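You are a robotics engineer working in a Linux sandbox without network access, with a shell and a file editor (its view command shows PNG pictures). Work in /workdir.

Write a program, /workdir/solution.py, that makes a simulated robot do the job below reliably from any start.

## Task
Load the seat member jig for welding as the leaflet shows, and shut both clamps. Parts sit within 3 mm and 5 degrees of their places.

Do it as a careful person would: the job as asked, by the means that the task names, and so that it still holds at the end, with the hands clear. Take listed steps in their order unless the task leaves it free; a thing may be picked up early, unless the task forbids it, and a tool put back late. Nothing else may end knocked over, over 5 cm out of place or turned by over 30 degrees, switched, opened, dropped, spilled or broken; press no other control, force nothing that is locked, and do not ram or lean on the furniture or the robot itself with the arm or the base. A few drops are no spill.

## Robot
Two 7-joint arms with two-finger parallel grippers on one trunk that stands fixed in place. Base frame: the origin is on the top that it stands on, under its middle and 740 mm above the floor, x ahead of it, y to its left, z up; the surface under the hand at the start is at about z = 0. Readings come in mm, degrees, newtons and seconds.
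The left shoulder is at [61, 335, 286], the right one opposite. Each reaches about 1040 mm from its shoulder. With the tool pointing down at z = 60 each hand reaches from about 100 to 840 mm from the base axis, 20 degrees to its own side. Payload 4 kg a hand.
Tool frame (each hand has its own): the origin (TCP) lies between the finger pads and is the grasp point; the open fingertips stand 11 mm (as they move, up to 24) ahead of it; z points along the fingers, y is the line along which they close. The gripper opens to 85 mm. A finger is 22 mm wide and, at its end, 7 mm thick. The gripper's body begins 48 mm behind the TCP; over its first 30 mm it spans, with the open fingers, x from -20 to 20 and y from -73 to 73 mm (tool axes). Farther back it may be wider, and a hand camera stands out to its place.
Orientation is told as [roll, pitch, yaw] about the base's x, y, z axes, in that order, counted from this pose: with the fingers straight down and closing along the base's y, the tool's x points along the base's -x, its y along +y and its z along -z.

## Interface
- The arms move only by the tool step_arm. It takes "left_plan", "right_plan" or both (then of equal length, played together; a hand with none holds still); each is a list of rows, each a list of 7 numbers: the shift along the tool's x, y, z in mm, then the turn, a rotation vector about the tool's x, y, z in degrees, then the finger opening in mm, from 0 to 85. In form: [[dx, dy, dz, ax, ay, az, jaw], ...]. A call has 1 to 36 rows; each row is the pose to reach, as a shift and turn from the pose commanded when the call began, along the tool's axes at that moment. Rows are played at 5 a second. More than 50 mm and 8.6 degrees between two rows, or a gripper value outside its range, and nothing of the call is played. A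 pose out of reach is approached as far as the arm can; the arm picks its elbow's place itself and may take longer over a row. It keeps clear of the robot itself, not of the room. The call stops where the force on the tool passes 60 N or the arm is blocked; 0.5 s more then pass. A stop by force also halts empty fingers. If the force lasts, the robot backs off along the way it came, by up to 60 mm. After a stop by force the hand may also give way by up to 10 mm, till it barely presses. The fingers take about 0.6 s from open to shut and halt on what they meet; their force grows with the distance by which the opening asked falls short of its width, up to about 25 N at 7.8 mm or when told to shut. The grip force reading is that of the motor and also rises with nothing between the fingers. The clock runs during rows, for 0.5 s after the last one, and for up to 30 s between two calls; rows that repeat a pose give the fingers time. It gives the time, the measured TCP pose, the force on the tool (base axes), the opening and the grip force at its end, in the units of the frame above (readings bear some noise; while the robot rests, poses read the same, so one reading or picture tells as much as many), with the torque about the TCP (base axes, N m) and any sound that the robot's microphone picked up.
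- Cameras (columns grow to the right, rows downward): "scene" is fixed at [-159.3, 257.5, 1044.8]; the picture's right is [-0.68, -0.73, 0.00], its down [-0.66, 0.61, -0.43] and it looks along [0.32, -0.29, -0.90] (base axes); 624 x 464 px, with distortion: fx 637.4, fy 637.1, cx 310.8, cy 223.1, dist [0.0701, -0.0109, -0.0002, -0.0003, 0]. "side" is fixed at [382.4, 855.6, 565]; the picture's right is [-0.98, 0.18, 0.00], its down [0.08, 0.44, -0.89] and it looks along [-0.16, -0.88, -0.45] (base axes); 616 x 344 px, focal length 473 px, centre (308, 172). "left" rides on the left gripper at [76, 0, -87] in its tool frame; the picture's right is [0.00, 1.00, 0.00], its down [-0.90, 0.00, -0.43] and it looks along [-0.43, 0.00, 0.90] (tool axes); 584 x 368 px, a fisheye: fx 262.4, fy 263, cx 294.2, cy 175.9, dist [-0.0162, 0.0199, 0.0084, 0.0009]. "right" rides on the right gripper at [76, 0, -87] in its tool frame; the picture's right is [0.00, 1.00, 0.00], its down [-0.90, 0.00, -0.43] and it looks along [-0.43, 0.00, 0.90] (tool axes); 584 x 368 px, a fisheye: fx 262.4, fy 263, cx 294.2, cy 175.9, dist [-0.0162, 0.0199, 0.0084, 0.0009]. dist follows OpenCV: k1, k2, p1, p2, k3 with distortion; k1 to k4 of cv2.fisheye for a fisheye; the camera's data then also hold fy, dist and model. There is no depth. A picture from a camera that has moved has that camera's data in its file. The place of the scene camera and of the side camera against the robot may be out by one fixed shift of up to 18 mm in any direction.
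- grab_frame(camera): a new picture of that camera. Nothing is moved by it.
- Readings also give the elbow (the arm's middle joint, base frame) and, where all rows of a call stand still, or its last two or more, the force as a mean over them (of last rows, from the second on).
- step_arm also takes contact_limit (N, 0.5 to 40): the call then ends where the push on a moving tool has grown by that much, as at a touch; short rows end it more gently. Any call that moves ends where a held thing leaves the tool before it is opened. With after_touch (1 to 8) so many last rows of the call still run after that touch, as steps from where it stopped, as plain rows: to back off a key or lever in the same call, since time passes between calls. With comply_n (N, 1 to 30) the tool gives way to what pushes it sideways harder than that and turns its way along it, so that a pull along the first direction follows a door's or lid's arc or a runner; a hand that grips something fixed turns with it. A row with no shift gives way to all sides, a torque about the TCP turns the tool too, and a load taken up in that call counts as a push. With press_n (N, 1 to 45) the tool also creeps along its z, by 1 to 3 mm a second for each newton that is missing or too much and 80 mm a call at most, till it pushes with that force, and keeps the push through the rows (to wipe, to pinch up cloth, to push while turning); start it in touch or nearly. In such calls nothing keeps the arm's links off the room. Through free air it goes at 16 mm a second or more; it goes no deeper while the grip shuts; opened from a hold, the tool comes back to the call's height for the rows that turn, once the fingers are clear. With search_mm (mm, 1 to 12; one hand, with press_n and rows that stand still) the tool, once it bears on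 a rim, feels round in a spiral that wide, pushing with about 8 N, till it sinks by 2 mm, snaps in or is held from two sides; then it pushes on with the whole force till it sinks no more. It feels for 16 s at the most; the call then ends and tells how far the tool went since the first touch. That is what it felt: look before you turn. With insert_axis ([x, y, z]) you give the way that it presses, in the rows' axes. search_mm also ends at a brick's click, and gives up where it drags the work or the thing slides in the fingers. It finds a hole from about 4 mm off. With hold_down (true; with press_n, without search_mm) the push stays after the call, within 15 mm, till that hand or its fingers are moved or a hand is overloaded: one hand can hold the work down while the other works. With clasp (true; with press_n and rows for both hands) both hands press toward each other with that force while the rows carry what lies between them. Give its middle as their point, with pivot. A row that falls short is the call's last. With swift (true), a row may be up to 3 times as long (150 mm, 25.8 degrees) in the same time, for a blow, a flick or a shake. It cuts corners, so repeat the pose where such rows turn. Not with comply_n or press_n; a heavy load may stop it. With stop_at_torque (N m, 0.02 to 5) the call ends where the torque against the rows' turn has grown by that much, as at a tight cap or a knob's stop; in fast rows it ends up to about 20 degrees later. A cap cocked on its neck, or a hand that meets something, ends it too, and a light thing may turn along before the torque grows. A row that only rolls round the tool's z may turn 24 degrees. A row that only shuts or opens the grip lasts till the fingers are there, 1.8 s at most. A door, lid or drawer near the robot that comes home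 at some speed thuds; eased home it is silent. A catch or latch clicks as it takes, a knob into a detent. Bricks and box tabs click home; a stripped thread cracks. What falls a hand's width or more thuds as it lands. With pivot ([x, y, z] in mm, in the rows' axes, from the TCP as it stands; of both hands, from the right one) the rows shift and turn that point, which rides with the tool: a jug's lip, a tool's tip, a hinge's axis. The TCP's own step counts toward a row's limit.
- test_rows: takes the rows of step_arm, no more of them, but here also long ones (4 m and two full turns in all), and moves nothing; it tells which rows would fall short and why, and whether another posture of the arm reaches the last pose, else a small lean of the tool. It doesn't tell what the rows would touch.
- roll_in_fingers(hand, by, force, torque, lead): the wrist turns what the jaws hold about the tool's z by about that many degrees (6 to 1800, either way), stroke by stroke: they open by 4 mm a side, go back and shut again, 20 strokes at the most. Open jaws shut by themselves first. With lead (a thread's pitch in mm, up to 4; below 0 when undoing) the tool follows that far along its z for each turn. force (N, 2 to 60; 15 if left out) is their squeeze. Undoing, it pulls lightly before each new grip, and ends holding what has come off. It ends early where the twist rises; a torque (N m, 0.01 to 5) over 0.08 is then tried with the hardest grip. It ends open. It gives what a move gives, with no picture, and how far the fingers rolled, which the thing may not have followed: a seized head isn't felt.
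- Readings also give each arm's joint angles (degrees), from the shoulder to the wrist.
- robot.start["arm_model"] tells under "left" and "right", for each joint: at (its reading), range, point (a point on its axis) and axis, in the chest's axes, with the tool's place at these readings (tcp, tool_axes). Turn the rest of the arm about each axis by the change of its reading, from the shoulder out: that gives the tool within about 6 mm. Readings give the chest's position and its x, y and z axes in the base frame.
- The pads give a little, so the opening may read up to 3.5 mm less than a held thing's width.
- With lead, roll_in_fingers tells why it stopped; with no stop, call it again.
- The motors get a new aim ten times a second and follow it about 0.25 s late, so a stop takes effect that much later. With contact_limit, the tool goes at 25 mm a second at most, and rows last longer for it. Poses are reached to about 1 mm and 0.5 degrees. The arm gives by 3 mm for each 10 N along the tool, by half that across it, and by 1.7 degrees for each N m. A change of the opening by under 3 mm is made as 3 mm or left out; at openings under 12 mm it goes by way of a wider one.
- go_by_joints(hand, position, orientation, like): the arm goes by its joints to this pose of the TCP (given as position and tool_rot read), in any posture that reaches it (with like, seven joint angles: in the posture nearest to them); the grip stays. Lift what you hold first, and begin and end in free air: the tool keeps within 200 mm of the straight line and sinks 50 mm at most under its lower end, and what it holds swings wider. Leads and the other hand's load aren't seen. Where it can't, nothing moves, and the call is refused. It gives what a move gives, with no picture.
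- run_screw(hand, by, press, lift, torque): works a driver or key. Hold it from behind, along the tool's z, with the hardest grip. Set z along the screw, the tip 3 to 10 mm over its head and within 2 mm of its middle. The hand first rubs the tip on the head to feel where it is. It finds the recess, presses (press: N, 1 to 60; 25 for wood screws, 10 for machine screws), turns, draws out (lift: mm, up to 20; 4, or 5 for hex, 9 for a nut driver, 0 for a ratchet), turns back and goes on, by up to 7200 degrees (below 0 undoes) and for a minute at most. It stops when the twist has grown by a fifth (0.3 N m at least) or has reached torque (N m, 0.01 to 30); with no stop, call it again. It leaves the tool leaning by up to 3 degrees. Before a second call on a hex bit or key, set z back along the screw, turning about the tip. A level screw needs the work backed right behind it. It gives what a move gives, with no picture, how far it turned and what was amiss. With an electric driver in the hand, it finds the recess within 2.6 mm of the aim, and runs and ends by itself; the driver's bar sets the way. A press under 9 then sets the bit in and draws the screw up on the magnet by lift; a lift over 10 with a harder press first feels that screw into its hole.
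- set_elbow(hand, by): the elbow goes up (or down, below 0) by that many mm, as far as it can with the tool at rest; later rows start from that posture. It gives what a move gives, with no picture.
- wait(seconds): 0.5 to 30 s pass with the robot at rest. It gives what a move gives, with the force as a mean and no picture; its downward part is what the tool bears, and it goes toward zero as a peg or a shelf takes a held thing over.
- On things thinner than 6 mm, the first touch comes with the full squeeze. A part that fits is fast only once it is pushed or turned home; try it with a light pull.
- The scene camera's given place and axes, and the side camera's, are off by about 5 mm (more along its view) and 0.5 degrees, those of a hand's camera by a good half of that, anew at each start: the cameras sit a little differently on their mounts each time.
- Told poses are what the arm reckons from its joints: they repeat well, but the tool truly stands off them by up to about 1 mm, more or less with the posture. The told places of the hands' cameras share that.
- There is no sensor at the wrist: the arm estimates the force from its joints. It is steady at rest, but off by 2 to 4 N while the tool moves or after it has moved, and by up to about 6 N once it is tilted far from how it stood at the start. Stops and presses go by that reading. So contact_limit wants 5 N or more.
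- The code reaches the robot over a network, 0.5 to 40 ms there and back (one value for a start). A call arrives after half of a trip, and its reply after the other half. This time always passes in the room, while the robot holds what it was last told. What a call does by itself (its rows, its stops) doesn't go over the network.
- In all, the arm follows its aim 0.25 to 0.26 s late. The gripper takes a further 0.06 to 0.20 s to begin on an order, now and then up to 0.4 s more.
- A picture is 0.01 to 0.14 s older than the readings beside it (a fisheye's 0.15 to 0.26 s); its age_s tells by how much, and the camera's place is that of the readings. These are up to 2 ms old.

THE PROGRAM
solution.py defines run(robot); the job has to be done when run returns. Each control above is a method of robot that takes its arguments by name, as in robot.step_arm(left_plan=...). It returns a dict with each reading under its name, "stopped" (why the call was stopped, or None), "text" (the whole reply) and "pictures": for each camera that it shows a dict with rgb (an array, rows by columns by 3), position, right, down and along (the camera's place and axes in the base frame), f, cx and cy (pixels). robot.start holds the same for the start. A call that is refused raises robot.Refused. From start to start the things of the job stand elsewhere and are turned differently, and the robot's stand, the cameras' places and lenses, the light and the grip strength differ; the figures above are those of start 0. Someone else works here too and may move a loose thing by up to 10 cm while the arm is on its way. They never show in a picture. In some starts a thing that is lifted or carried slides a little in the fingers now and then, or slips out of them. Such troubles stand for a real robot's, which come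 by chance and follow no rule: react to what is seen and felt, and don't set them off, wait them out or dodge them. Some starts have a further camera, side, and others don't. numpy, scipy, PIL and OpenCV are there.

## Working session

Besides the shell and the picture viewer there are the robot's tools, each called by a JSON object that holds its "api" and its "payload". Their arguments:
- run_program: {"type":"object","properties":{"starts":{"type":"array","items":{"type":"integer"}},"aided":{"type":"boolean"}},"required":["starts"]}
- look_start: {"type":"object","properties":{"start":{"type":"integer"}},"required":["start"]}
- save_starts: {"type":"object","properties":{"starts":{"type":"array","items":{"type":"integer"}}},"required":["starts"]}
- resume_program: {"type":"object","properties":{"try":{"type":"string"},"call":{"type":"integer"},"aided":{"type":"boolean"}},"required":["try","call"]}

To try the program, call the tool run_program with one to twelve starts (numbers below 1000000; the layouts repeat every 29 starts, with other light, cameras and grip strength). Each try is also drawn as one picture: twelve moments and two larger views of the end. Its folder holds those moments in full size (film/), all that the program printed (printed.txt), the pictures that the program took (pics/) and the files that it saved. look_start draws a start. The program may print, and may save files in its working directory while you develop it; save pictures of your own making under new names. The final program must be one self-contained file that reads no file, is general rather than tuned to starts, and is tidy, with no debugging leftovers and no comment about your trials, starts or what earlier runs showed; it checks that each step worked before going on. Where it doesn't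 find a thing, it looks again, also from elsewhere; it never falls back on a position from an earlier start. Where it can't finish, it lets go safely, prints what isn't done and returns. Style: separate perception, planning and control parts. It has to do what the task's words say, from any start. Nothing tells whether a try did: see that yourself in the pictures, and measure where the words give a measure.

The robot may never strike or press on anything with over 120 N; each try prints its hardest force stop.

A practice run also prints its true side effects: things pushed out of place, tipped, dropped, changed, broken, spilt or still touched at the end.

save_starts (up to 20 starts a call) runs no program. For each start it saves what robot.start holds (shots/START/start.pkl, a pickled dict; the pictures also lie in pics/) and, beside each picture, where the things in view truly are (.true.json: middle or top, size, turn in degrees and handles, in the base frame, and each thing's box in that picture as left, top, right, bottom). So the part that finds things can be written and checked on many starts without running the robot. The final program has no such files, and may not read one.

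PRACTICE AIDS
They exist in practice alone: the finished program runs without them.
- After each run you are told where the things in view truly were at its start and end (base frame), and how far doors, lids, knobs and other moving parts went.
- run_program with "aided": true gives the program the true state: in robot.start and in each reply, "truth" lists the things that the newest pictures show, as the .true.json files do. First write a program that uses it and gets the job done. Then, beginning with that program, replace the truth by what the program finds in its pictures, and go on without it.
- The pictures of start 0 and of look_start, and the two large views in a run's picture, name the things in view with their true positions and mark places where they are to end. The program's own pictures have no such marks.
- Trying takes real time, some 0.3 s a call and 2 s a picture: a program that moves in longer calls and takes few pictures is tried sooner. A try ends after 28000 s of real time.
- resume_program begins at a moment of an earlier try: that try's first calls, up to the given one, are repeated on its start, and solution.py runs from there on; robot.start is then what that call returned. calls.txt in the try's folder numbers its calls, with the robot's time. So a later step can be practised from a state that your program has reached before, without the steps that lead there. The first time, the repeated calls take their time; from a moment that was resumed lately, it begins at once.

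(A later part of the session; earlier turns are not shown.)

```bash
cd /workdir && cat dev/a_models.py dev/b1_views.py
```

```text
"""Load the seat member jig as its leaflet shows, and shut both clamps.

The leaflet's steps: the channel over the four pins, a weld nut on each white
pin, the angle bracket on the pin by the red clamp with its upright toward the
middle, the bridge bracket on the pin by the yellow clamp, both clamps shut.

The file has five parts: shapes, perception, planning, control and the job.
Lengths are in mm and angles in degrees; a pose is a 4 x 4 matrix.
"""
import heapq
import itertools
from dataclasses import dataclass
from functools import lru_cache

import cv2
import numpy as np
from scipy import ndimage
from scipy.sparse import csgraph
from scipy.spatial.transform import Rotation

HANDS = ("left", "right")


# =============================================================================
# Shapes: poses, and models of the jig, the parts and the gripper
# =============================================================================

UP = np.array([0.0, 0.0, 1.0])
FINGERS_DOWN = np.diag([-1.0, 1.0, -1.0, 1.0])


def pose(position=(0, 0, 0), rpy=(0, 0, 0)):
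    result = np.eye(4)
    result[:3, :3] = Rotation.from_euler("xyz", rpy, degrees=True).as_matrix()
    result[:3, 3] = position
    return result


def tool_pose(position, rpy):
    """The pose of a tool whose orientation is given as the robot tells it."""
    return pose(position, rpy) @ FINGERS_DOWN


def tool_rpy(tool):
    return Rotation.from_matrix((tool @ FINGERS_DOWN)[:3, :3]).as_euler("xyz", degrees=True)


def twist(values):
    """A pose from a shift and a rotation vector."""
    result = np.eye(4)
    result[:3, :3] = Rotation.from_rotvec(values[3:], degrees=True).as_matrix()
    result[:3, 3] = values[:3]
    return result


def twist_of(frame):
    return np.r_[frame[:3, 3], Rotation.from_matrix(frame[:3, :3]).as_rotvec(degrees=True)]


def inverse(frame):
    result = np.eye(4)
    result[:3, :3] = frame[:3, :3].T
    result[:3, 3] = -frame[:3, :3].T @ frame[:3, 3]
    return result


def shifted(frame, shift):
    result = frame.copy()
    result[:3, 3] += shift
    return result


def transform(frame, points):
    return np.asarray(points, float) @ frame[:3, :3].T + frame[:3, 3]


def separation(first, second):
    """The distance and the angle between two poses."""
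    step = twist_of(inverse(first) @ second)
    return np.linalg.norm(step[:3]), np.linalg.norm(step[3:])


def unit(vectors):
    return vectors / (np.linalg.norm(vectors, axis=-1, keepdims=True) + 1e-9)


def wrap(angle):
    return (angle + 180) % 360 - 180


def heading(vector):
    return np.degrees(np.arctan2(vector[1], vector[0]))


def direction(angle):
    return np.array([np.cos(np.radians(angle)), np.sin(np.radians(angle)), 0.0])


class Solid:
    """A convex body between two parallel polygons with equally many corners."""

    def __init__(self, corners):
        self.corners = corners = np.asarray(corners, float)
        n = len(corners) // 2
        faces = [(i, (i + 1) % n, i + n) for i in range(n)]
        faces += [(k, k + n // 3, k + 2 * n // 3) for k in (0, n)]
        a, b, c = corners[np.array(faces).T]
        normals = unit(np.cross(b - a, c - a))
        self.normals = normals * np.sign(np.sum((a - corners.mean(0)) * normals, 1))[:, None]
        self.offsets = np.sum(self.normals * a, 1)
        self.edges = [edge for i in range(n) for edge in (
            (i, (i + 1) % n, i, n), (i + n, (i + 1) % n + n, i, n + 1), (i, i + n, i, (i - 1) % n))]
        self.low, self.high = corners.min(0), corners.max(0)

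    def moved(self, frame):
        return Solid(transform(frame, self.corners))

    def distance(self, points):
        """A lower bound of the distance to the body; below 0 inside it."""
        return (points @ self.normals.T - self.offsets).max(1)

    def ray_entry(self, eye, points):
        """How far toward each point a ray from the eye enters the body, as a fraction."""
        rate = (points - eye) @ self.normals.T
        crossing = (self.offsets - self.normals @ eye) / np.where(rate == 0, 1e-9, rate)
        entry = np.where(rate < 0, crossing, -np.inf).max(1)
        leave = np.where(rate < 0, np.inf, crossing).min(1)
        return np.where((entry < leave) & (leave > 0), entry, np.inf)

    def edge_points(self, spacing):
        return np.vstack([np.linspace(a, b, int(np.linalg.norm(b - a) / spacing) + 2)
                          for a, b in (self.corners[list(edge[:2])] for edge in self.edges)])


def prism(polygon, axis, start, end):
    polygon = np.asarray(polygon, float)
    return Solid(np.vstack([np.insert(polygon, axis, level, 1) for level in (start, end)]))


def rectangle(x0, x1, y0, y1):
    return np.array([(x0, y0), (x1, y0), (x1, y1), (x0, y1)], float)


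def box(x0, x1, y0, y1, z0, z1):
    return prism(rectangle(x0, x1, y0, y1), 2, z0, z1)


def circle(x, radius, corners=16):
    angles = (np.arange(corners) + 0.5) * 2 * np.pi / corners
    return np.c_[x + radius * np.cos(angles), radius * np.sin(angles)]


def at_height(polygon, z):
    return np.insert(polygon, 2, z, 1)


class Shape:
    """Solids, and the rims of holes or labels on their faces, sampled along their edges.

    To an eye within creases_within of it, the edges between two visible faces count as outline too.
    """

    def __init__(self, solids, rims=(), spacing=3.0, creases_within=0.0):
        self.solids, self.creases_within = solids, creases_within
        edges = [(*solid.corners[[a, b]], *solid.normals[[f, g]], False)
                 for solid in solids for a, b, f, g in solid.edges]
        for rim, normal in rims:
            edges += [(a, b, normal, normal, True) for a, b in zip(rim, np.roll(rim, -1, 0))]
        samples = []
        for a, b, first, second, is_rim in edges:
            count = max(1, int(np.linalg.norm(b - a) / spacing))
            samples += [np.r_[a + (b - a) * (k + 0.5) / count, unit(b - a), first, second, is_rim]
                        for k in range(count)]
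        samples = np.array(samples)
        self.points, self.tangents, self.first_face, self.second_face = np.split(samples[:, :12], 4, 1)
        self.is_rim = samples[:, 12] > 0
        self.corners = np.vstack([solid.corners for solid in solids])
        self.low, self.high = self.corners.min(0), self.corners.max(0)
        self.middle, self.radius = (self.low + self.high) / 2, np.linalg.norm(self.high - self.low) / 2
        across = 0.3 * (self.first_face - self.second_face)
        self.is_crease = np.minimum(self.distance(self.points + across), self.distance(self.points - across)) > 0

    def ray_entry(self, eye, points):
        return np.min([solid.ray_entry(eye, points) for solid in self.solids], 0)

    def distance(self, points, within=25.0):
        """The distance from each point to the shape, where that is small."""
        result = np.full(len(points), within)
        close = np.flatnonzero(np.all((points > self.low - within) & (points < self.high + within), 1))
        for solid in self.solids:
            near = close[np.all((points[close] > solid.low - within) & (points[close] < solid.high + within), 1)]
            if len(near):
                result[near] = np.minimum(result[near], solid.distance(points[near]))
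        return result

    def outline(self, eye):
        """The samples that an eye sees as an outline or a rim."""
        sight = eye - self.points
        first, second = np.sum(sight * self.first_face, 1) > 0, np.sum(sight * self.second_face, 1) > 0
        if np.linalg.norm(eye - self.middle) < self.creases_within:
            chosen = np.flatnonzero((first | second) & (self.is_crease | self.is_rim))
            beside = self.points[chosen] + 0.1 * (self.first_face[chosen] + self.second_face[chosen])
            return chosen[self.ray_entry(eye, beside) > 1]
        chosen = np.flatnonzero(np.where(self.is_rim, first, first != second))
        outward = unit(np.cross(self.tangents[chosen], sight[chosen]))
        faces = self.first_face[chosen] + self.second_face[chosen]
        outward *= np.sign(np.sum(outward * faces, 1))[:, None]
        beside = self.points[chosen] + np.where(self.is_rim[chosen, None], 0.1 * faces, 0.4 * outward)
        behind = np.where(self.is_rim[chosen], 0.0, 3.0) / np.linalg.norm(sight[chosen], axis=1)
        return chosen[self.ray_entry(eye, beside) > 1 + behind]


def holes(centres, radii, bottom, top):
    """Both rims of each hole through a level face."""
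    return [(at_height(circle(x, radius), z), side * UP)
            for x, radius in zip(centres, radii) for z, side in ((bottom, -1), (top, 1))]


# The jig's frame lies under its middle: x runs from the red clamp to the yellow one.
PLATE_TOP, REST_TOP, SHEET = 16.0, 36.0, 2.7
PIN_X = (-94.0, -36.0, 2.0, 72.0)
PIN_TOP = (63.0, 58.0, 58.0, 81.0)
PIN_TAPER = 8.0
PIVOT_X, PIVOT_Z = 172.0, 66.0
CLAMP_OPEN = 95.0
CLAMP_SIDES = {"red": -1, "yellow": 1}
HANDLE_START, HANDLE_END, HANDLE_RADIUS = 36.0, 94.0, 9.2
LABEL = rectangle(-75.3, 75.3, -60.3, -41.7)


def clamp_mount(side):
    """The frame of a clamp's pivot in the jig's frame; its x points away from the middle."""
    return pose((side * PIVOT_X, 0, PIVOT_Z), (0, 0, 0 if side > 0 else 180))


def build_jig():
    solids = [box(-204.7, 204.7, -64.8, 64.8, 0, PLATE_TOP)]
    solids += [box(x - 10.7, x + 10.7, -23.8, 23.8, PLATE_TOP - 1, REST_TOP) for x in (-116, -17, 110)]
    solids += [prism(circle(x, 9), 2, PLATE_TOP, 34) for x in (PIN_X[0], PIN_X[3])]
    for x, top in zip(PIN_X, PIN_TOP):
        solids.append(prism(circle(x, 5), 2, PLATE_TOP, top - PIN_TAPER))
        solids.append(Solid(np.vstack([at_height(circle(x, 5), top - PIN_TAPER), at_height(circle(x, 1.5), top)])))
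    for side in CLAMP_SIDES.values():
        solids.append(box(side * 150.6, side * 195.7, -21.7, 21.7, PLATE_TOP, 38))
        solids.append(prism([(-20, -28), (20, -28), (8, 8.5), (-8, 8.5)], 1, -9, 9).moved(clamp_mount(side)))
    return Shape(solids, [(at_height(LABEL, PLATE_TOP), UP)], spacing=4.0)


JIG = build_jig()

# A clamp's lever, shut, about its pivot: handle, stem, arm, pad and the pad's screw.
LEVER = Shape([prism(circle(0, HANDLE_RADIUS, 8), 2, HANDLE_START, HANDLE_END),
               box(-7, 7, -4, 4, 0, HANDLE_START), box(-64, 6, -5.6, 5.6, -6, 6),
               prism(circle(-56, 6.5, 8), 2, -25, -15), prism(circle(-56, 3, 8), 2, -15, 16)])


@dataclass(frozen=True)
class Grip:
    """Two opposite faces by which a part can be held: their axis, and the box between them."""
    axis: int
    low: tuple
    high: tuple
    penalty: float = 0.0

    @property
    def width(self):
        return self.high[self.axis] - self.low[self.axis]


@dataclass(frozen=True, eq=False)
class Kind:
    """A kind of part. It looks the same after a turn by period; lies lists how it can rest."""
    name: str
    shape: Shape
    period: int
    grips: tuple
    lies: tuple
    golden: bool = False

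    def resting(self, lie, x, y, yaw, level=0.0):
        """Its pose when it rests in this way with its middle over (x, y)."""
        turned = pose(rpy=(0, 0, yaw)) @ pose(rpy=lie)
        middle = transform(turned, self.shape.middle)
        return shifted(turned, (x - middle[0], y - middle[1], level - transform(turned, self.shape.corners)[:, 2].min()))

    def twins(self, frame):
        return [frame @ pose(rpy=(0, 0, turn)) for turn in range(0, 360, self.period)]


UPRIGHT = (0, 0, 0)
CLOSE_BY = 210.0

CHANNEL = Kind(
    "channel",
    Shape([box(-130.3, 130.3, -29, 29, 0, SHEET)]
          + [box(-130.3, 130.3, side * (29 - SHEET), side * 29, 0, 15.7) for side in (-1, 1)],
          holes(PIN_X, (5.4, 6.25, 6.25, 5.4), 0, SHEET), 3.0, CLOSE_BY),
    360, tuple(Grip(1, (x - 20, -29, 0), (x + 20, 29, 16), abs(x) / 8) for x in (0, -20, 20)),
    (UPRIGHT, (180, 0, 0), (90, 0, 0), (-90, 0, 0)))

NUT = Kind(
    "weld nut",
    Shape([box(-9.5, 9.5, -9.5, 9.5, 0, 9)], holes((0,), (5.6,), 0, 9), 1.5, np.inf),
    90, tuple(Grip(axis, (-9.5, -9.5, 0), (9.5, 9.5, 9)) for axis in (0, 1)),
    (UPRIGHT, (90, 0, 0)))

ANGLE_HOLE = 4.1
ANGLE = Kind(
    "angle bracket",
    Shape([box(-29, 29, -25.4, 25.4, 0, SHEET),
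           prism([(-25.4, 0), (25.4, 0), (25.4, 23.2), (11.6, 41.6), (-11.6, 41.6), (-25.4, 23.2)], 0, 29 - SHEET, 29)],
          holes((ANGLE_HOLE,), (5.5,), 0, SHEET), 2.0, CLOSE_BY),
    360, (Grip(0, (29 - SHEET, -20, 17), (29, 20, 42)), Grip(1, (8, -25.5, 0), (40, 25.5, 23), 4.0)),
    (UPRIGHT, (0, 90, 0), (90, 0, 0), (-90, 0, 0), (0, -144.5, 0)))

BRIDGE = Kind(
    "bridge bracket",
    Shape([box(-23.9, 23.9, -25.5, 25.5, 22, 24.5)]
          + [box(side * 21.4, side * 23.9, -25.5, 25.5, 0, 24.5) for side in (-1, 1)]
          + [box(side * 21.4, side * 48.2, -25.5, 25.5, 0, 2.5) for side in (-1, 1)],
          holes((0,), (5.4,), 22, 24.5), 2.0, CLOSE_BY),
    180, (Grip(0, (-24, -25, 3), (24, 25, 25)), Grip(1, (-24, -25.5, 13), (24, 25.5, 25), 4.0)),
    (UPRIGHT, (180, 0, 0), (90, 0, 0)), golden=True)

CHANNEL_FLOOR = REST_TOP + SHEET


@dataclass(frozen=True, eq=False)
class Seat:
    """A part's place in the jig's frame, and how far above it the part is clear of its pins."""
    name: str
    kind: Kind
    place: np.ndarray
    entry: float


SEATS = (
    Seat("the channel", CHANNEL, pose((0, 0, REST_TOP)), PIN_TOP[3] - REST_TOP),
    Seat("the first weld nut", NUT, pose((PIN_X[1], 0, CHANNEL_FLOOR)), PIN_TOP[1] - CHANNEL_FLOOR),
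    Seat("the second weld nut", NUT, pose((PIN_X[2], 0, CHANNEL_FLOOR)), PIN_TOP[2] - CHANNEL_FLOOR),
    Seat("the angle bracket", ANGLE, pose((PIN_X[0] - ANGLE_HOLE, 0, CHANNEL_FLOOR)), PIN_TOP[0] - CHANNEL_FLOOR),
    Seat("the bridge bracket", BRIDGE, pose((PIN_X[3], 0, CHANNEL_FLOOR)), PIN_TOP[3] - CHANNEL_FLOOR - 22))


# The robot's trunk: its foot, and the mast that leans back from it with the head on top.
TRUNK_FOOT = [prism(circle(0, 48), 2, 0, 60), box(-45, 40, -36, 36, 60, 90), box(-125, 72, -27, 27, 85, 120)]
TRUNK = Shape(TRUNK_FOOT + [Solid(np.vstack([at_height(circle(0, 24, 8), 115), at_height(circle(-160, 24, 8), 740)])),
                            box(-190, -40, -80, 80, 730, 880)], spacing=50.0)

JAW_OPEN = 85.0
HAND_EYE = (76.0, 0.0, -87.0)
PAD_HALF_WIDTH, PAD_LENGTH = 11.0, 37.5


def fingertip_reach(opening):
    """How far the fingertips stand ahead of the TCP; they swing forward as they shut."""
    return float(np.interp(opening, (0, 20, 32, 45, 60, 72, 85), (24.0, 24.2, 23.6, 22.1, 19.2, 15.7, 10.9)))


@lru_cache(maxsize=None)
def gripper_solids(opening):
    """The gripper in the tool's frame, as pairs of a solid and the clearance that it should keep."""
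    tip, inner = fingertip_reach(opening), opening / 2
    elbow_y, elbow_z = np.interp(opening, (0, 45, 85), (62, 67, 70)), np.interp(opening, (0, 45, 85), (-60, -73, -86))
    solids = [(box(-20, 20, -42, 42, -102, -48), 4.0), (box(-54, -30, -20, 20, -122, -81), 6.0),
              (box(62, 102, -18, 18, -118, -80), 6.0), (box(30, 84, -48, 48, -175, -145), 8.0),
              (prism(circle(0, 45, 8), 2, -310, -100), 8.0)]
    for side in (-1, 1):
        link = np.array([(inner + 2, tip - 39), (inner + 14, tip - 38), (inner + 31, tip - 44),
                         (elbow_y, elbow_z), (38, -95), (min(inner + 2, 15), -75)])
        solids += [(box(-11, 11, side * inner, side * (inner + 7.5), tip - PAD_LENGTH, tip), 1.0),
                   (box(-8, 8, side * (inner + 7), side * (inner + 12.5), tip - 39, tip - 9), 0.5),
                   (prism(link * (side, 1), 0, -18, 18), 3.0)]
    return solids


@lru_cache(maxsize=None)
def gripper_shape(opening):
    return Shape([solid for solid, _ in gripper_solids(opening)], spacing=50.0)


# =============================================================================
# Perception: pictures, fitting shapes to their edges, finding things
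# =============================================================================

class View:
    """One picture, with its camera's geometry. mounts holds each camera's correction."""

    def __init__(self, camera, picture, mounts, tool=None, opening=JAW_OPEN):
        self.camera, self.mounts, self.tool = camera, mounts, tool
        self.gripper = None if tool is None else gripper_shape(round(opening))
        self.rgb = np.asarray(picture["rgb"], np.float32)
        self.lens = {key: picture.get(key) for key in ("f", "fy", "cx", "cy", "dist", "model")}
        self.told = np.eye(4)
        axes = np.column_stack([picture["right"], picture["down"], picture["along"]])
        self.told[:3, :3] = Rotation.from_matrix(axes).as_matrix()
        self.told[:3, 3] = picture["position"]
        self.tones = np.sqrt(self.rgb * 255 + 800)
        self.usable = self._usable_pixels()
        self.bare = self._bare_table()

    @property
    def frame(self):
        return self.told @ twist(self.mounts.get(self.camera, np.zeros(6)))

    @property
    def eye(self):
        return self.frame[:3, 3]

    def project(self, points):
        """Pixel coordinates of points in the base frame; far outside for what is out of sight."""
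        x, y, z = np.moveaxis(transform(inverse(self.frame), points), -1, 0)
        lens, k = self.lens, self.lens["dist"]
        if lens["model"] == "fisheye":
            radius = np.hypot(x, y) + 1e-9
            angle = np.minimum(np.arctan2(radius, z), 1.5)
            scale = angle * np.polyval([k[3], k[2], k[1], k[0], 1], angle ** 2) / radius
            a, b = x * scale, y * scale
        else:
            depth = np.maximum(z, np.hypot(x, y) / 1.5 + 1e-9)
            a, b = x / depth, y / depth
            if k is not None:
                r2 = a * a + b * b
                scale = np.polyval([k[4], k[1], k[0], 1], r2)
                a, b = (a * scale + 2 * k[2] * a * b + k[3] * (r2 + 2 * a * a),
                        b * scale + k[2] * (r2 + 2 * b * b) + 2 * k[3] * a * b)
        return np.stack([lens["f"] * a + lens["cx"], (lens["fy"] or lens["f"]) * b + lens["cy"]], -1)

    def pixel_size(self, point):
        """How many mm one pixel spans at this point."""
        return np.linalg.norm(point - self.eye) / self.lens["f"]

    def sees(self, points):
        return sample(self.usable, self.project(points)) > 0.5

    def _usable_pixels(self):
        """1 inside the lens's circle and beside the hand's own fingers."""
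        usable = np.zeros(self.rgb.shape[:2], np.uint8)
        usable[2:-2, 2:-2] = 1
        if self.lens["model"] == "fisheye":
            rows, columns = np.indices(usable.shape)
            usable[np.hypot(columns - self.lens["cx"], rows - self.lens["cy"]) > 1.06 * self.lens["f"]] = 0
        if self.gripper is not None:
            margin = 2 if self.camera in self.mounts else 20
            for solid in self.gripper.solids:
                if solid.high[2] > -50:
                    pixels = self.project(transform(self.tool, solid.edge_points(10)))
                    hull = cv2.convexHull(np.round(pixels).astype(np.int32))
                    cv2.fillConvexPoly(usable, hull, 0)
                    cv2.polylines(usable, [hull], True, 0, 2 * margin)
        return usable.astype(np.float32)

    def _bare_table(self):
        """From 0 on things to 1 on the bare green table top; metal that mirrors it is darker."""
        logs = np.log(cv2.GaussianBlur(self.rgb, (0, 0), 0.6) + 20)
        red, green, blue = np.moveaxis(logs, -1, 0)
        greenness = np.minimum(green - red, green - blue + 0.15)
        like_table = (greenness > 0.15) & (green - blue < 0.33) & (green - blue > 0.05) & (self.usable > 0)
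        if like_table.sum() < 500:
            return np.zeros_like(self.usable)
        by_colour = (greenness - np.median(greenness[like_table]) + 0.16) / 0.14
        by_brightness = (green - np.median(green[like_table]) + 0.5) / 0.2
        return np.clip(np.minimum(by_colour, by_brightness) + 0.5, 0, 1).astype(np.float32)


def sample(image, pixels, smooth=cv2.INTER_LINEAR):
    """The image's values at these pixel coordinates; 0 outside of it."""
    flat = np.reshape(pixels, (-1, 2)).astype(np.float32)
    padded = np.pad(flat, ((0, 512 - len(flat) % 512), (0, 0))).reshape(-1, 512, 2)
    values = cv2.remap(image, padded, None, smooth)
    return values.reshape(-1, *image.shape[2:])[:len(flat)].reshape(*np.shape(pixels)[:-1], *image.shape[2:])


def level_grid(corner, size, step, z=0.0):
    """Points of a level grid; its first index runs along y and its second along x."""
    x, y = np.meshgrid(corner[0] + step * np.arange(size[0]), corner[1] + step * np.arange(size[1]))
    return np.stack([x, y, np.full_like(x, z, float)], -1)


@dataclass
class Edges:
    """A shape's outline in one view, and the picture's edges that were found beside it."""
    view: View
    points: np.ndarray
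    normals: np.ndarray
    found: np.ndarray
    weights: np.ndarray
    is_rim: np.ndarray

    def misses(self, frame):
        return np.sum((self.found - self.view.project(transform(frame, self.points))) * self.normals, 1)


def find_edges(view, shape, frame, reach, hiders=()):
    """Look for the picture's edges up to reach pixels beside the shape's outline."""
    eye = view.eye
    chosen = shape.outline(transform(inverse(frame), eye))
    points = transform(frame, shape.points[chosen])
    visible = view.sees(points)
    for other, other_frame in hiders:
        back = inverse(other_frame)
        visible &= other.ray_entry(transform(back, eye), transform(back, points + 2 * unit(eye - points))) > 1
    chosen, points = chosen[visible], points[visible]
    pixels = view.project(points)
    along = unit(view.project(points + 0.5 * shape.tangents[chosen] @ frame[:3, :3].T) - pixels)
    normals = np.c_[-along[:, 1], along[:, 0]]
    steps = np.arange(-reach - 1, reach + 1.01, 0.25)
    lines = pixels[:, None] + normals[:, None] * steps[:, None]
    profile = np.mean([sample(view.tones, lines + k * along[:, None], cv2.INTER_CUBIC) for k in (-1, 0, 1)], 0)
    contrast = np.linalg.norm(profile[:, 6:] - profile[:, :-6], axis=2)
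    before, here, after, steps = contrast[:, :-2], contrast[:, 1:-1], contrast[:, 2:], steps[4:-4]
    merit = np.where((here > before) & (here >= after), here * np.exp(-(steps / reach) ** 2), 0)
    best = np.arange(len(merit)), merit.argmax(1)
    bend = np.minimum(before[best] - 2 * here[best] + after[best], -1e-6)
    offsets = steps[best[1]] + np.clip(0.125 * (before[best] - after[best]) / bend, -0.25, 0.25)
    weights = np.where(merit[best] > 0, np.clip((here[best] - 4) / 8, 0, 1), 0)
    return Edges(view, shape.points[chosen], normals, pixels + normals * offsets[:, None], weights,
                 shape.is_rim[chosen])


def twist_rates(edges, frame, about):
    """How fast each outline point crosses its edge as the shape shifts and turns in the frame about."""
    points = transform(frame, edges.points)
    pixels = edges.view.project(points)
    rates = np.column_stack([np.sum((edges.view.project(points + 0.1 * axis) - pixels) * edges.normals, 1) / 0.1
                             for axis in about[:3, :3].T])
    return np.hstack([rates, np.radians(np.cross(transform(inverse(about), points), rates))])


ON_TABLE = np.array([20.0, 20.0, 1e-3, 1e-3, 1e-3, 20.0])
MOUNT_DOUBT = np.array([4.0, 4.0, 4.0, 0.35, 0.35, 0.35])
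EDGE_DOUBT = 2.0


def fit_shape(views, shape, frame, reaches, doubt=ON_TABLE, axes=None, hiders=(), calibrate=()):
    """Move the shape till its outline lies on the pictures' edges.

    doubt tells how far it may shift along and turn about the frame axes (by default
    the base's axes at its middle). The mounts of the cameras named in calibrate are
    fitted along with it.
    """
    axes = pose(transform(frame, shape.middle)) if axes is None else axes
    mounts = views[0].mounts
    placed = lambda values: axes @ twist(values[:6]) @ inverse(axes) @ frame
    values = np.concatenate([np.zeros(6)] + [mounts.get(camera, np.zeros(6)) for camera in calibrate])
    stiffness = (EDGE_DOUBT / np.concatenate(
        [doubt] + [MOUNT_DOUBT * (1 if camera in HANDS else 2.5) for camera in calibrate])) ** 2
    for reach in reaches:
        now, blocks = placed(values), []
        for view in views:
            edges = find_edges(view, shape, now, reach, hiders)
            rates = np.zeros((len(edges.points), len(values)))
            rates[:, :6] = twist_rates(edges, now, axes)
            if view.camera in calibrate:
                first = 6 + 6 * calibrate.index(view.camera)
                rates[:, first:first + 6] = -twist_rates(edges, now, view.frame)
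            blocks.append((rates, edges.misses(now), edges.weights))
        rates, misses, weights = (np.concatenate(column) for column in zip(*blocks))
        step = np.zeros(len(values))
        for spread in reach * np.array([1.0, 0.6, 0.4, 0.3, 0.25, 0.25]):
            robust = weights / (1 + ((misses - rates @ step) / spread) ** 2)
            step = np.linalg.solve(rates.T @ (rates * robust[:, None]) + np.diag(stiffness),
                                   rates.T @ (robust * misses) - stiffness * values)
        values = values + step
        for index, camera in enumerate(calibrate):
            mounts[camera] = values[6 + 6 * index:12 + 6 * index]
    return placed(values)


def edge_support(views, shape, frame, hiders=()):
    """The share of the shape's visible outline and rims that lies on edges; the worse of the two counts more."""
    found = [find_edges(view, shape, frame, 2.5, hiders) for view in views]
    slack = lambda edges: np.hypot(1.0, 0.45 / edges.view.pixel_size(frame[:3, 3]))
    hits = np.concatenate([edges.weights * np.exp(-(edges.misses(frame) / slack(edges)) ** 2) for edges in found])
    is_rim = np.concatenate([edges.is_rim for edges in found])
    if len(hits) < 12:
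        return 0.0
    shares = [hits[group].mean() for group in (is_rim, ~is_rim) if group.sum() >= 6]
    return float(0.6 * min(shares) + 0.4 * np.mean(shares))


def spot_jig(views):
    """The jig's rough pose, from its blue plate and its yellow label and blocks; None if unseen."""
    step, corner, half = 5.0, (-300.0, -1000.0), 45
    grid = level_grid(corner, (280, 400), step, PLATE_TOP)
    blue, yellow, weight = (np.zeros(grid.shape[:2], np.float32) for _ in range(3))
    for view in views:
        pixels = view.project(grid)
        red_, green_, blue_ = np.moveaxis(np.log(sample(view.rgb, pixels) + 20), -1, 0)
        seen = sample(view.usable, pixels)
        blue += seen * ((blue_ - red_ > 0.3) & (blue_ - green_ > 0.15))
        yellow += seen * ((red_ - blue_ > 0.6) & (green_ - blue_ > 0.45))
        weight += seen
    blue, yellow = blue / np.maximum(weight, 1), yellow / np.maximum(weight, 1)
    best = (0.0, None)
    around = level_grid((-half * step,) * 2, (2 * half + 1,) * 2, step)
    for yaw in range(0, 360, 3):
        x, y, _ = np.moveaxis(transform(pose(rpy=(0, 0, -yaw)), around), -1, 0)
        plate, rim = (abs(x) < 205) & (abs(y) < 65), (abs(x) < 220) & (abs(y) < 80)
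        label = (abs(x) < 75) & (abs(y + 51) < 9)
        blocks = (abs(abs(x) - PIVOT_X) < 23) & (abs(y) < 22)
        mean = lambda mask: (mask / mask.sum()).astype(np.float32)
        score = (cv2.filter2D(blue, -1, mean(plate & ~label & ~blocks) - mean(rim & ~plate))
                 + cv2.filter2D(yellow, -1, 0.5 * mean(label) + 0.3 * mean(blocks) - 0.8 * mean(plate)))
        if score.max() > best[0]:
            x, y, _ = grid[np.unravel_index(score.argmax(), score.shape)]
            best = (score.max(), pose((x, y, 0), (0, 0, yaw)))
    return best[1] if best[0] > 0.4 else None
```

```bash
cd /workdir && cat dev/b2_parts.py dev/b3_room.py dev/b4_scene.py
```

```text
class Plan:
    """A level patch of cells, on which views and shapes are laid out as seen from an eye."""

    def __init__(self, centre, half, step, z):
        self.step, self.z, self.size = step, z, 2 * int(half / step) + 1
        self.corner = np.asarray(centre[:2]) - step * (self.size // 2)
        self.cells = level_grid(self.corner, (self.size, self.size), step, z)

    def shadow(self, shape, frame, eye):
        """1 on the cells that the eye sees in line with the shape."""
        mask = np.zeros((self.size, self.size), np.uint8)
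        for solid in shape.solids:
            sight = transform(frame, solid.corners) - eye
            spots = eye[:2] + sight[:, :2] * (self.z - eye[2]) / np.minimum(sight[:, 2:], -10)
            cv2.fillConvexPoly(mask, cv2.convexHull(np.int32(8 * (spots - self.corner) / self.step)), 1, shift=3)
        return mask

    def evidence(self, view, known):
        """1 where the view shows a thing, -1 where it shows bare table; and where it can tell."""
        pixels = view.project(self.cells)
        told = sample(view.usable, pixels)
        for shape, frame in known:
            told *= 1 - cv2.dilate(self.shadow(shape, frame, view.eye), np.ones((3, 3)))
        return (1 - 2 * sample(view.bare, pixels)) * told, told


def match_silhouettes(plan, layers, kind, lie, count):
    """The best few rough poses of a part on the plan. layers pairs each eye with its evidence."""
    centre = plan.cells[plan.size // 2, plan.size // 2]
    radius = kind.shape.radius
    stamp = Plan(centre, 1.15 * radius + 4 * plan.step, plan.step, plan.z)
    yaws = np.linspace(0, kind.period if lie == UPRIGHT else 360, int(kind.period * radius / plan.step / 90) + 4,
                       endpoint=False)
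    scores = np.zeros((len(yaws), plan.size, plan.size), np.float32)
    for score, yaw in zip(scores, yaws):
        for eye, evidence in layers:
            body = stamp.shadow(kind.shape, kind.resting(lie, *centre[:2], yaw), eye)
            inner, outer = body - cv2.erode(body, np.ones((5, 5))), cv2.dilate(body, np.ones((5, 5))) - body
            kernel = 0.2 * body / body.sum() + 0.3 * inner / inner.sum() - 0.5 * outer / max(outer.sum(), 1)
            score += cv2.filter2D(evidence, -1, kernel.astype(np.float32), borderType=cv2.BORDER_CONSTANT)
    width = max(3, int(radius / plan.step / 2))
    peaks = np.argwhere((scores == ndimage.maximum_filter(scores, (len(yaws) // 8 + 2, width, width), mode="wrap"))
                        & (scores > 0.25 * len(layers)))
    peaks = peaks[np.argsort(-scores[tuple(peaks.T)])[:count]]
    return [(scores[k, row, column] / len(layers), kind.resting(lie, *plan.cells[row, column, :2], yaws[k]))
            for k, row, column in peaks]


def best_views(views, point, known, count):
    """The views that show a place most sharply and from above."""
    def merit(view):
        clear = all(shape.ray_entry(transform(inverse(frame), view.eye), transform(inverse(frame), point[None]))[0] > 1
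                    for shape, frame in known)
        around = point + np.array([direction(angle) for angle in range(0, 360, 45)]) * 25
        return clear * view.sees(around).mean() ** 2 * unit(view.eye - point)[2] ** 2 / view.pixel_size(point)
    merits = np.array([merit(view) for view in views])
    return [views[k] for k in np.argsort(-merits)[:count] if merits[k] > 0.3 * merits.max()]


def has_its_colour(views, kind, frame):
    """Whether the thing at this pose is golden or grey, as its kind should be."""
    points = transform(frame, 0.7 * (kind.shape.points - kind.shape.middle) + kind.shape.middle)
    colours = np.vstack([sample(view.rgb, view.project(points))[view.sees(points)] for view in views])
    if not len(colours):
        return False
    red, green, blue = np.log(colours + 20).T
    golden = np.mean((red - blue > 0.35) & (green - blue > 0.25))
    coloured = np.mean(abs(red - blue) > 0.45)
    return golden > 0.3 if kind.golden else coloured < 0.4


SURE = 0.5


@dataclass(eq=False)
class Sighting:
    """A part that was seen lying on the table, and how well it fitted the pictures."""
    kind: Kind
    lie: tuple
    frame: np.ndarray
    score: float

    @property
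    def middle(self):
        return transform(self.frame, self.kind.shape.middle)


def inspect_place(views, kind, lie, centre, spread, known):
    """The best fit of a part that lies within spread of a place; None if there is none."""
    height = transform(kind.resting(lie, 0, 0, 0), kind.shape.middle)[2]
    views = best_views(views, np.r_[centre[:2], height], known, 4)
    if not views:
        return None
    plan = Plan(centre, spread + 1.2 * kind.shape.radius, 0.7 + kind.shape.radius / 45, height)
    layers = [(view.eye, plan.evidence(view, known)[0]) for view in views]
    sightings = []
    for match, rough in match_silhouettes(plan, layers, kind, lie, 1 + 3 * kind.period // 360):
        frame = fit_shape(views, kind.shape, rough, (5, 3, 2, 2), hiders=known)
        if has_its_colour(views, kind, frame):
            support = edge_support(views, kind.shape, frame, known)
            sightings.append(Sighting(kind, lie, frame, 0.35 * match + 0.65 * support))
    return max(sightings, key=lambda sighting: sighting.score, default=None)


def find_parts(views, kind, lies, centre, spread, known, wanted=1):
    """Up to so many parts of a kind that the views show on the table within spread of a place."""
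    plan = Plan(centre, spread + kind.shape.radius, 2 + kind.shape.radius / 40, 5.0)
    total, weight = np.zeros((2, plan.size, plan.size), np.float32)
    for view in views:
        evidence, told = plan.evidence(view, known)
        sight = view.eye - plan.cells
        trust = np.float32((sight[..., 2] / np.linalg.norm(sight, axis=2)) ** 4 * view.lens["f"] / sight[..., 2])
        total += trust * evidence
        weight += trust * told
    overhead = [(np.r_[centre[:2], 1e5], total / (weight + 0.02))]
    places, sightings = [], []
    roughs = [found for lie in lies for found in match_silhouettes(plan, overhead, kind, lie, 60)]
    for _, rough in sorted(roughs, key=lambda found: -found[0]):
        place = transform(rough, kind.shape.middle)
        taken = places + [sighting.middle for sighting in sightings]
        if np.linalg.norm((place - centre)[:2]) > spread or any(np.linalg.norm(place - other) < 20 for other in taken):
            continue
        places.append(place)
        fits = filter(None, (inspect_place(views, kind, lie, place, 20, known) for lie in lies))
        best = max(fits, key=lambda sighting: sighting.score, default=None)
        if best and best.score > SURE and all(np.linalg.norm(best.middle - other.middle) > 15 for other in sightings):
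            sightings.append(best)
        if len(sightings) == wanted or len(places) == wanted + 5:
            break
    return sightings


def is_hidden(view, kind, frame, known):
    """Whether other things hide much of a part from this view."""
    seen, in_picture = (len(find_edges(view, kind.shape, frame, 2, hiders).points) for hiders in (known, ()))
    return seen <= 0.6 * in_picture


# How far a part may shift and turn from where it is expected.
AS_SEEN = np.array([1.0, 1.0, 0.3, 1e-3, 1e-3, 3.0])
GRIPPED = np.array([1.0, 0.4, 0.3, 1e-3, 1e-3, 0.7])
IN_FINGERS = np.array([0.5, 0.4, 4.0, 0.7, 2.0, 0.7])
ON_PINS = np.array([0.5, 0.5, 0.3, 0.5, 0.5, 5.0])
ON_PIVOT = np.array([0.3, 0.3, 0.3, 1e-3, 10.0, 1e-3])


def confirm_part(view, part, known):
    """The part's pose from close by; None if the view shows that it is no longer where it was seen."""
    if is_hidden(view, part.kind, part.frame, known):
        return part.frame
    frame = fit_shape([view], part.kind.shape, part.frame, (8, 5, 3, 2), AS_SEEN, hiders=known)
    distance, angle = separation(part.frame, frame)
    in_place = distance < 6 and angle < 10 and edge_support([view], part.kind.shape, frame, known) > 0.35
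    return frame if in_place else None


def fit_in_fingers(view, kind, frame, guesses, doubt, known):
    """The best fit of a part between the fingers from guesses of how it has moved; and its support."""
    axes = pose(transform(view.tool, (0, 0, 17)), (0, 0, heading(view.tool[:3, 1]) - 90))
    fits = []
    for guess in guesses:
        moved = axes @ twist(guess) @ inverse(axes) @ frame
        fitted = fit_shape([view], kind.shape, moved, (6, 4, 3, 2), doubt, axes, known)
        fits.append((edge_support([view], kind.shape, fitted, known) - 0.07 * np.count_nonzero(guess), fitted))
    return max(fits, key=lambda fit: fit[0])[::-1]


def fit_gripped(view, kind, frame, known):
    """The pose of a part that the fingers have just shut on; None if it isn't near where it is expected."""
    if is_hidden(view, kind, frame, known):
        return frame
    guesses = [(push, 0, 0, 0, 0, 0) for push in range(-25, 26, 5)]
    frame, support = fit_in_fingers(view, kind, frame, guesses, GRIPPED, known)
    return frame if support > 0.35 else None


def fit_held(view, kind, held, known):
    """A held part's pose in the tool's frame, where it may have slid down or tipped."""
    guesses = [(0, 0, -drop, 0, tip, 0) for drop in (0, 4, 8, -4) for tip in (0, -8, 8, -16, 16)]
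    frame, support = fit_in_fingers(view, kind, view.tool @ held, guesses, IN_FINGERS, known)
    return inverse(view.tool) @ frame if support > 0.35 else held


def is_placed(frame, goal):
    distance, angle = separation(goal, frame)
    return distance < 3 and angle < 4.5


def seat_support(views, kind, goal, known):
    """How well the views bear out that a part sits at this goal."""
    frame = fit_shape(views, kind.shape, goal, (4, 3, 2, 2), ON_PINS, hiders=known)
    return edge_support(views, kind.shape, frame, known) if is_placed(frame, goal) else 0.0


def lever_angle(views, mount, known):
    """How far a clamp's lever stands open."""
    fits = []
    for angle in range(0, 100, 8):
        frame = fit_shape(views, LEVER, mount @ pose(rpy=(0, angle, 0)), (6, 4, 2), ON_PIVOT, mount, known)
        fits.append((edge_support(views, LEVER, frame, known), twist_of(inverse(mount) @ frame)[4]))
    return max(fits)[1]


def is_gone(views, part):
    """Whether the views show bare table where a part lay."""
    points = transform(part.frame, 0.8 * (part.kind.shape.points - part.kind.shape.middle) + part.kind.shape.middle)
    bare = np.concatenate([sample(view.bare, view.project(points))[view.sees(points)] for view in views])
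    return len(bare) > len(points) / 2 and bare.mean() > 0.7


class Room:
    """How high things may stand over each cell of the table, carved out of the pictures.

    Where a camera sees bare table, the whole ray is free. What no ray has freed counts
    as taken, up to the height above which nothing on the table reaches.
    """
    STEP, CEILING = 5.0, 280.0
    CORNER, SIZE = np.array([-250.0, -850.0]), (260, 350)

    def __init__(self):
        self.cells = level_grid(self.CORNER, self.SIZE, self.STEP)
        self.heights = np.full(self.cells.shape[:2], self.CEILING)
        self._field = None

    def carve(self, view):
        free = cv2.erode(((view.bare > 0.85) * view.usable).astype(np.float32), np.ones((2, 2)))
        for z in np.arange(0, min(self.CEILING, view.eye[2] - 40), 10.0):
            taken = self.heights > z
            seen = sample(free, view.project(self.cells[taken] + z * UP)) > 0.9
            self.heights[taken] = np.where(seen, z, self.heights[taken])
        self._field = None

    def hand_over(self, shape, frame, margin):
        """Free the cells under a thing that is known by its shape from now on."""
        outline = (transform(frame, shape.corners)[:, :2] - self.CORNER) / self.STEP
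        covered = np.zeros(self.heights.shape, np.uint8)
        cv2.fillConvexPoly(covered, cv2.convexHull(np.round(outline).astype(np.int32)), 1)
        self.heights[ndimage.distance_transform_edt(covered == 0) * self.STEP <= margin] = 0
        self._field = None

    def distance(self, points):
        """From each point to the nearest thing that is known only by its height."""
        if self._field is None:
            heights = ndimage.grey_opening(self.heights, size=3)
            levels = np.arange(0, self.CEILING + 60, self.STEP)
            free = levels[:, None, None] >= heights
            self._field = (ndimage.distance_transform_edt(free) * self.STEP - self.STEP / 2).astype(np.float32)
        index = np.c_[points[:, 2], points[:, 1] - self.CORNER[1], points[:, 0] - self.CORNER[0]] / self.STEP
        return ndimage.map_coordinates(self._field, index.T, order=1, mode="nearest")


class Scene:
    """What is known of the work place: the jig, its clamps, the parts and the room."""

    def __init__(self):
        self.room = Room()
        self.jig = None
        self.clamps = dict.fromkeys(CLAMP_SIDES, CLAMP_OPEN)
        self.loose, self.seated = [], {}
        self.jig_views = []

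    def mount(self, clamp):
        return self.jig @ clamp_mount(CLAMP_SIDES[clamp])

    def lever(self, clamp):
        return self.mount(clamp) @ pose(rpy=(0, self.clamps[clamp], 0))

    def on_jig(self, without=None):
        """The levers and the seated parts, as pairs of shape and pose."""
        return ([(LEVER, self.lever(clamp)) for clamp in self.clamps if clamp != without]
                + [(seat.kind.shape, frame) for seat, frame in self.seated.items() if seat is not without])

    def known(self, without=None):
        """All things that are known by their shapes, apart from one sighting, seat or clamp."""
        things = [(TRUNK, np.eye(4))]
        if self.jig is not None:
            things += [(JIG, self.jig)] + self.on_jig(without)
        return things + [(part.kind.shape, part.frame) for part in self.loose if part is not without]

    def space(self, without=None):
        return Space(self.room, self.known(without))

    def find_jig(self, views):
        """Look for the jig in these views; tells whether it was found."""
        self.jig = spot_jig(views)
        if self.jig is None:
            return False
        self.jig_views = []
        self.refine_jig(views, (10, 8, 6, 4, 3, 2))
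        if edge_support(views, JIG, self.jig, self.on_jig()) < 0.45:
            self.jig = None
            views[0].mounts.clear()
            return False
        for shape, frame in [(JIG, self.jig), (Shape(TRUNK_FOOT), np.eye(4))] + self.on_jig():
            self.room.hand_over(shape, frame, 15)
        return True

    def refine_jig(self, views, reaches=(5, 4, 3, 2, 2)):
        """Fit the jig, and the cameras' mounts with it, to these views and to the earlier ones."""
        self.jig_views += views
        cameras = tuple({view.camera: None for view in self.jig_views})
        self.jig = fit_shape(self.jig_views, JIG, self.jig, reaches, hiders=self.on_jig(), calibrate=cameras)

    def add_loose(self, parts):
        for part in parts:
            self.loose.append(part)
            self.room.hand_over(part.kind.shape, part.frame, 15)

    def open_seats(self, kind):
        return [seat for seat in SEATS if seat.kind is kind and seat not in self.seated]

    def lacking(self, kind):
        """How many parts of a kind are neither seated nor seen lying about."""
        return len(self.open_seats(kind)) - sum(part.kind is kind for part in self.loose)

    def note_seat(self, seat, views):
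        """Tells whether these views show a part in this seat, and keeps that in mind."""
        goal, known = self.jig @ seat.place, self.known(seat)
        is_seated = any(seat_support([view], seat.kind, goal, known) > 0.57 for view in views)
        if is_seated:
            self.seated[seat] = goal
        return is_seated

    def find_lacking(self, views, centre, spread, any_lie=False):
        """Bring the list of loose parts up to date with these views of a region."""
        self.loose = [part for part in self.loose if not is_gone(views, part)]
        for kind in (CHANNEL, BRIDGE, ANGLE, NUT):
            if self.lacking(kind) > 0:
                lies = kind.lies if any_lie else kind.lies[:1]
                self.add_loose(find_parts(views, kind, lies, centre, spread, self.known(), self.lacking(kind)))
```

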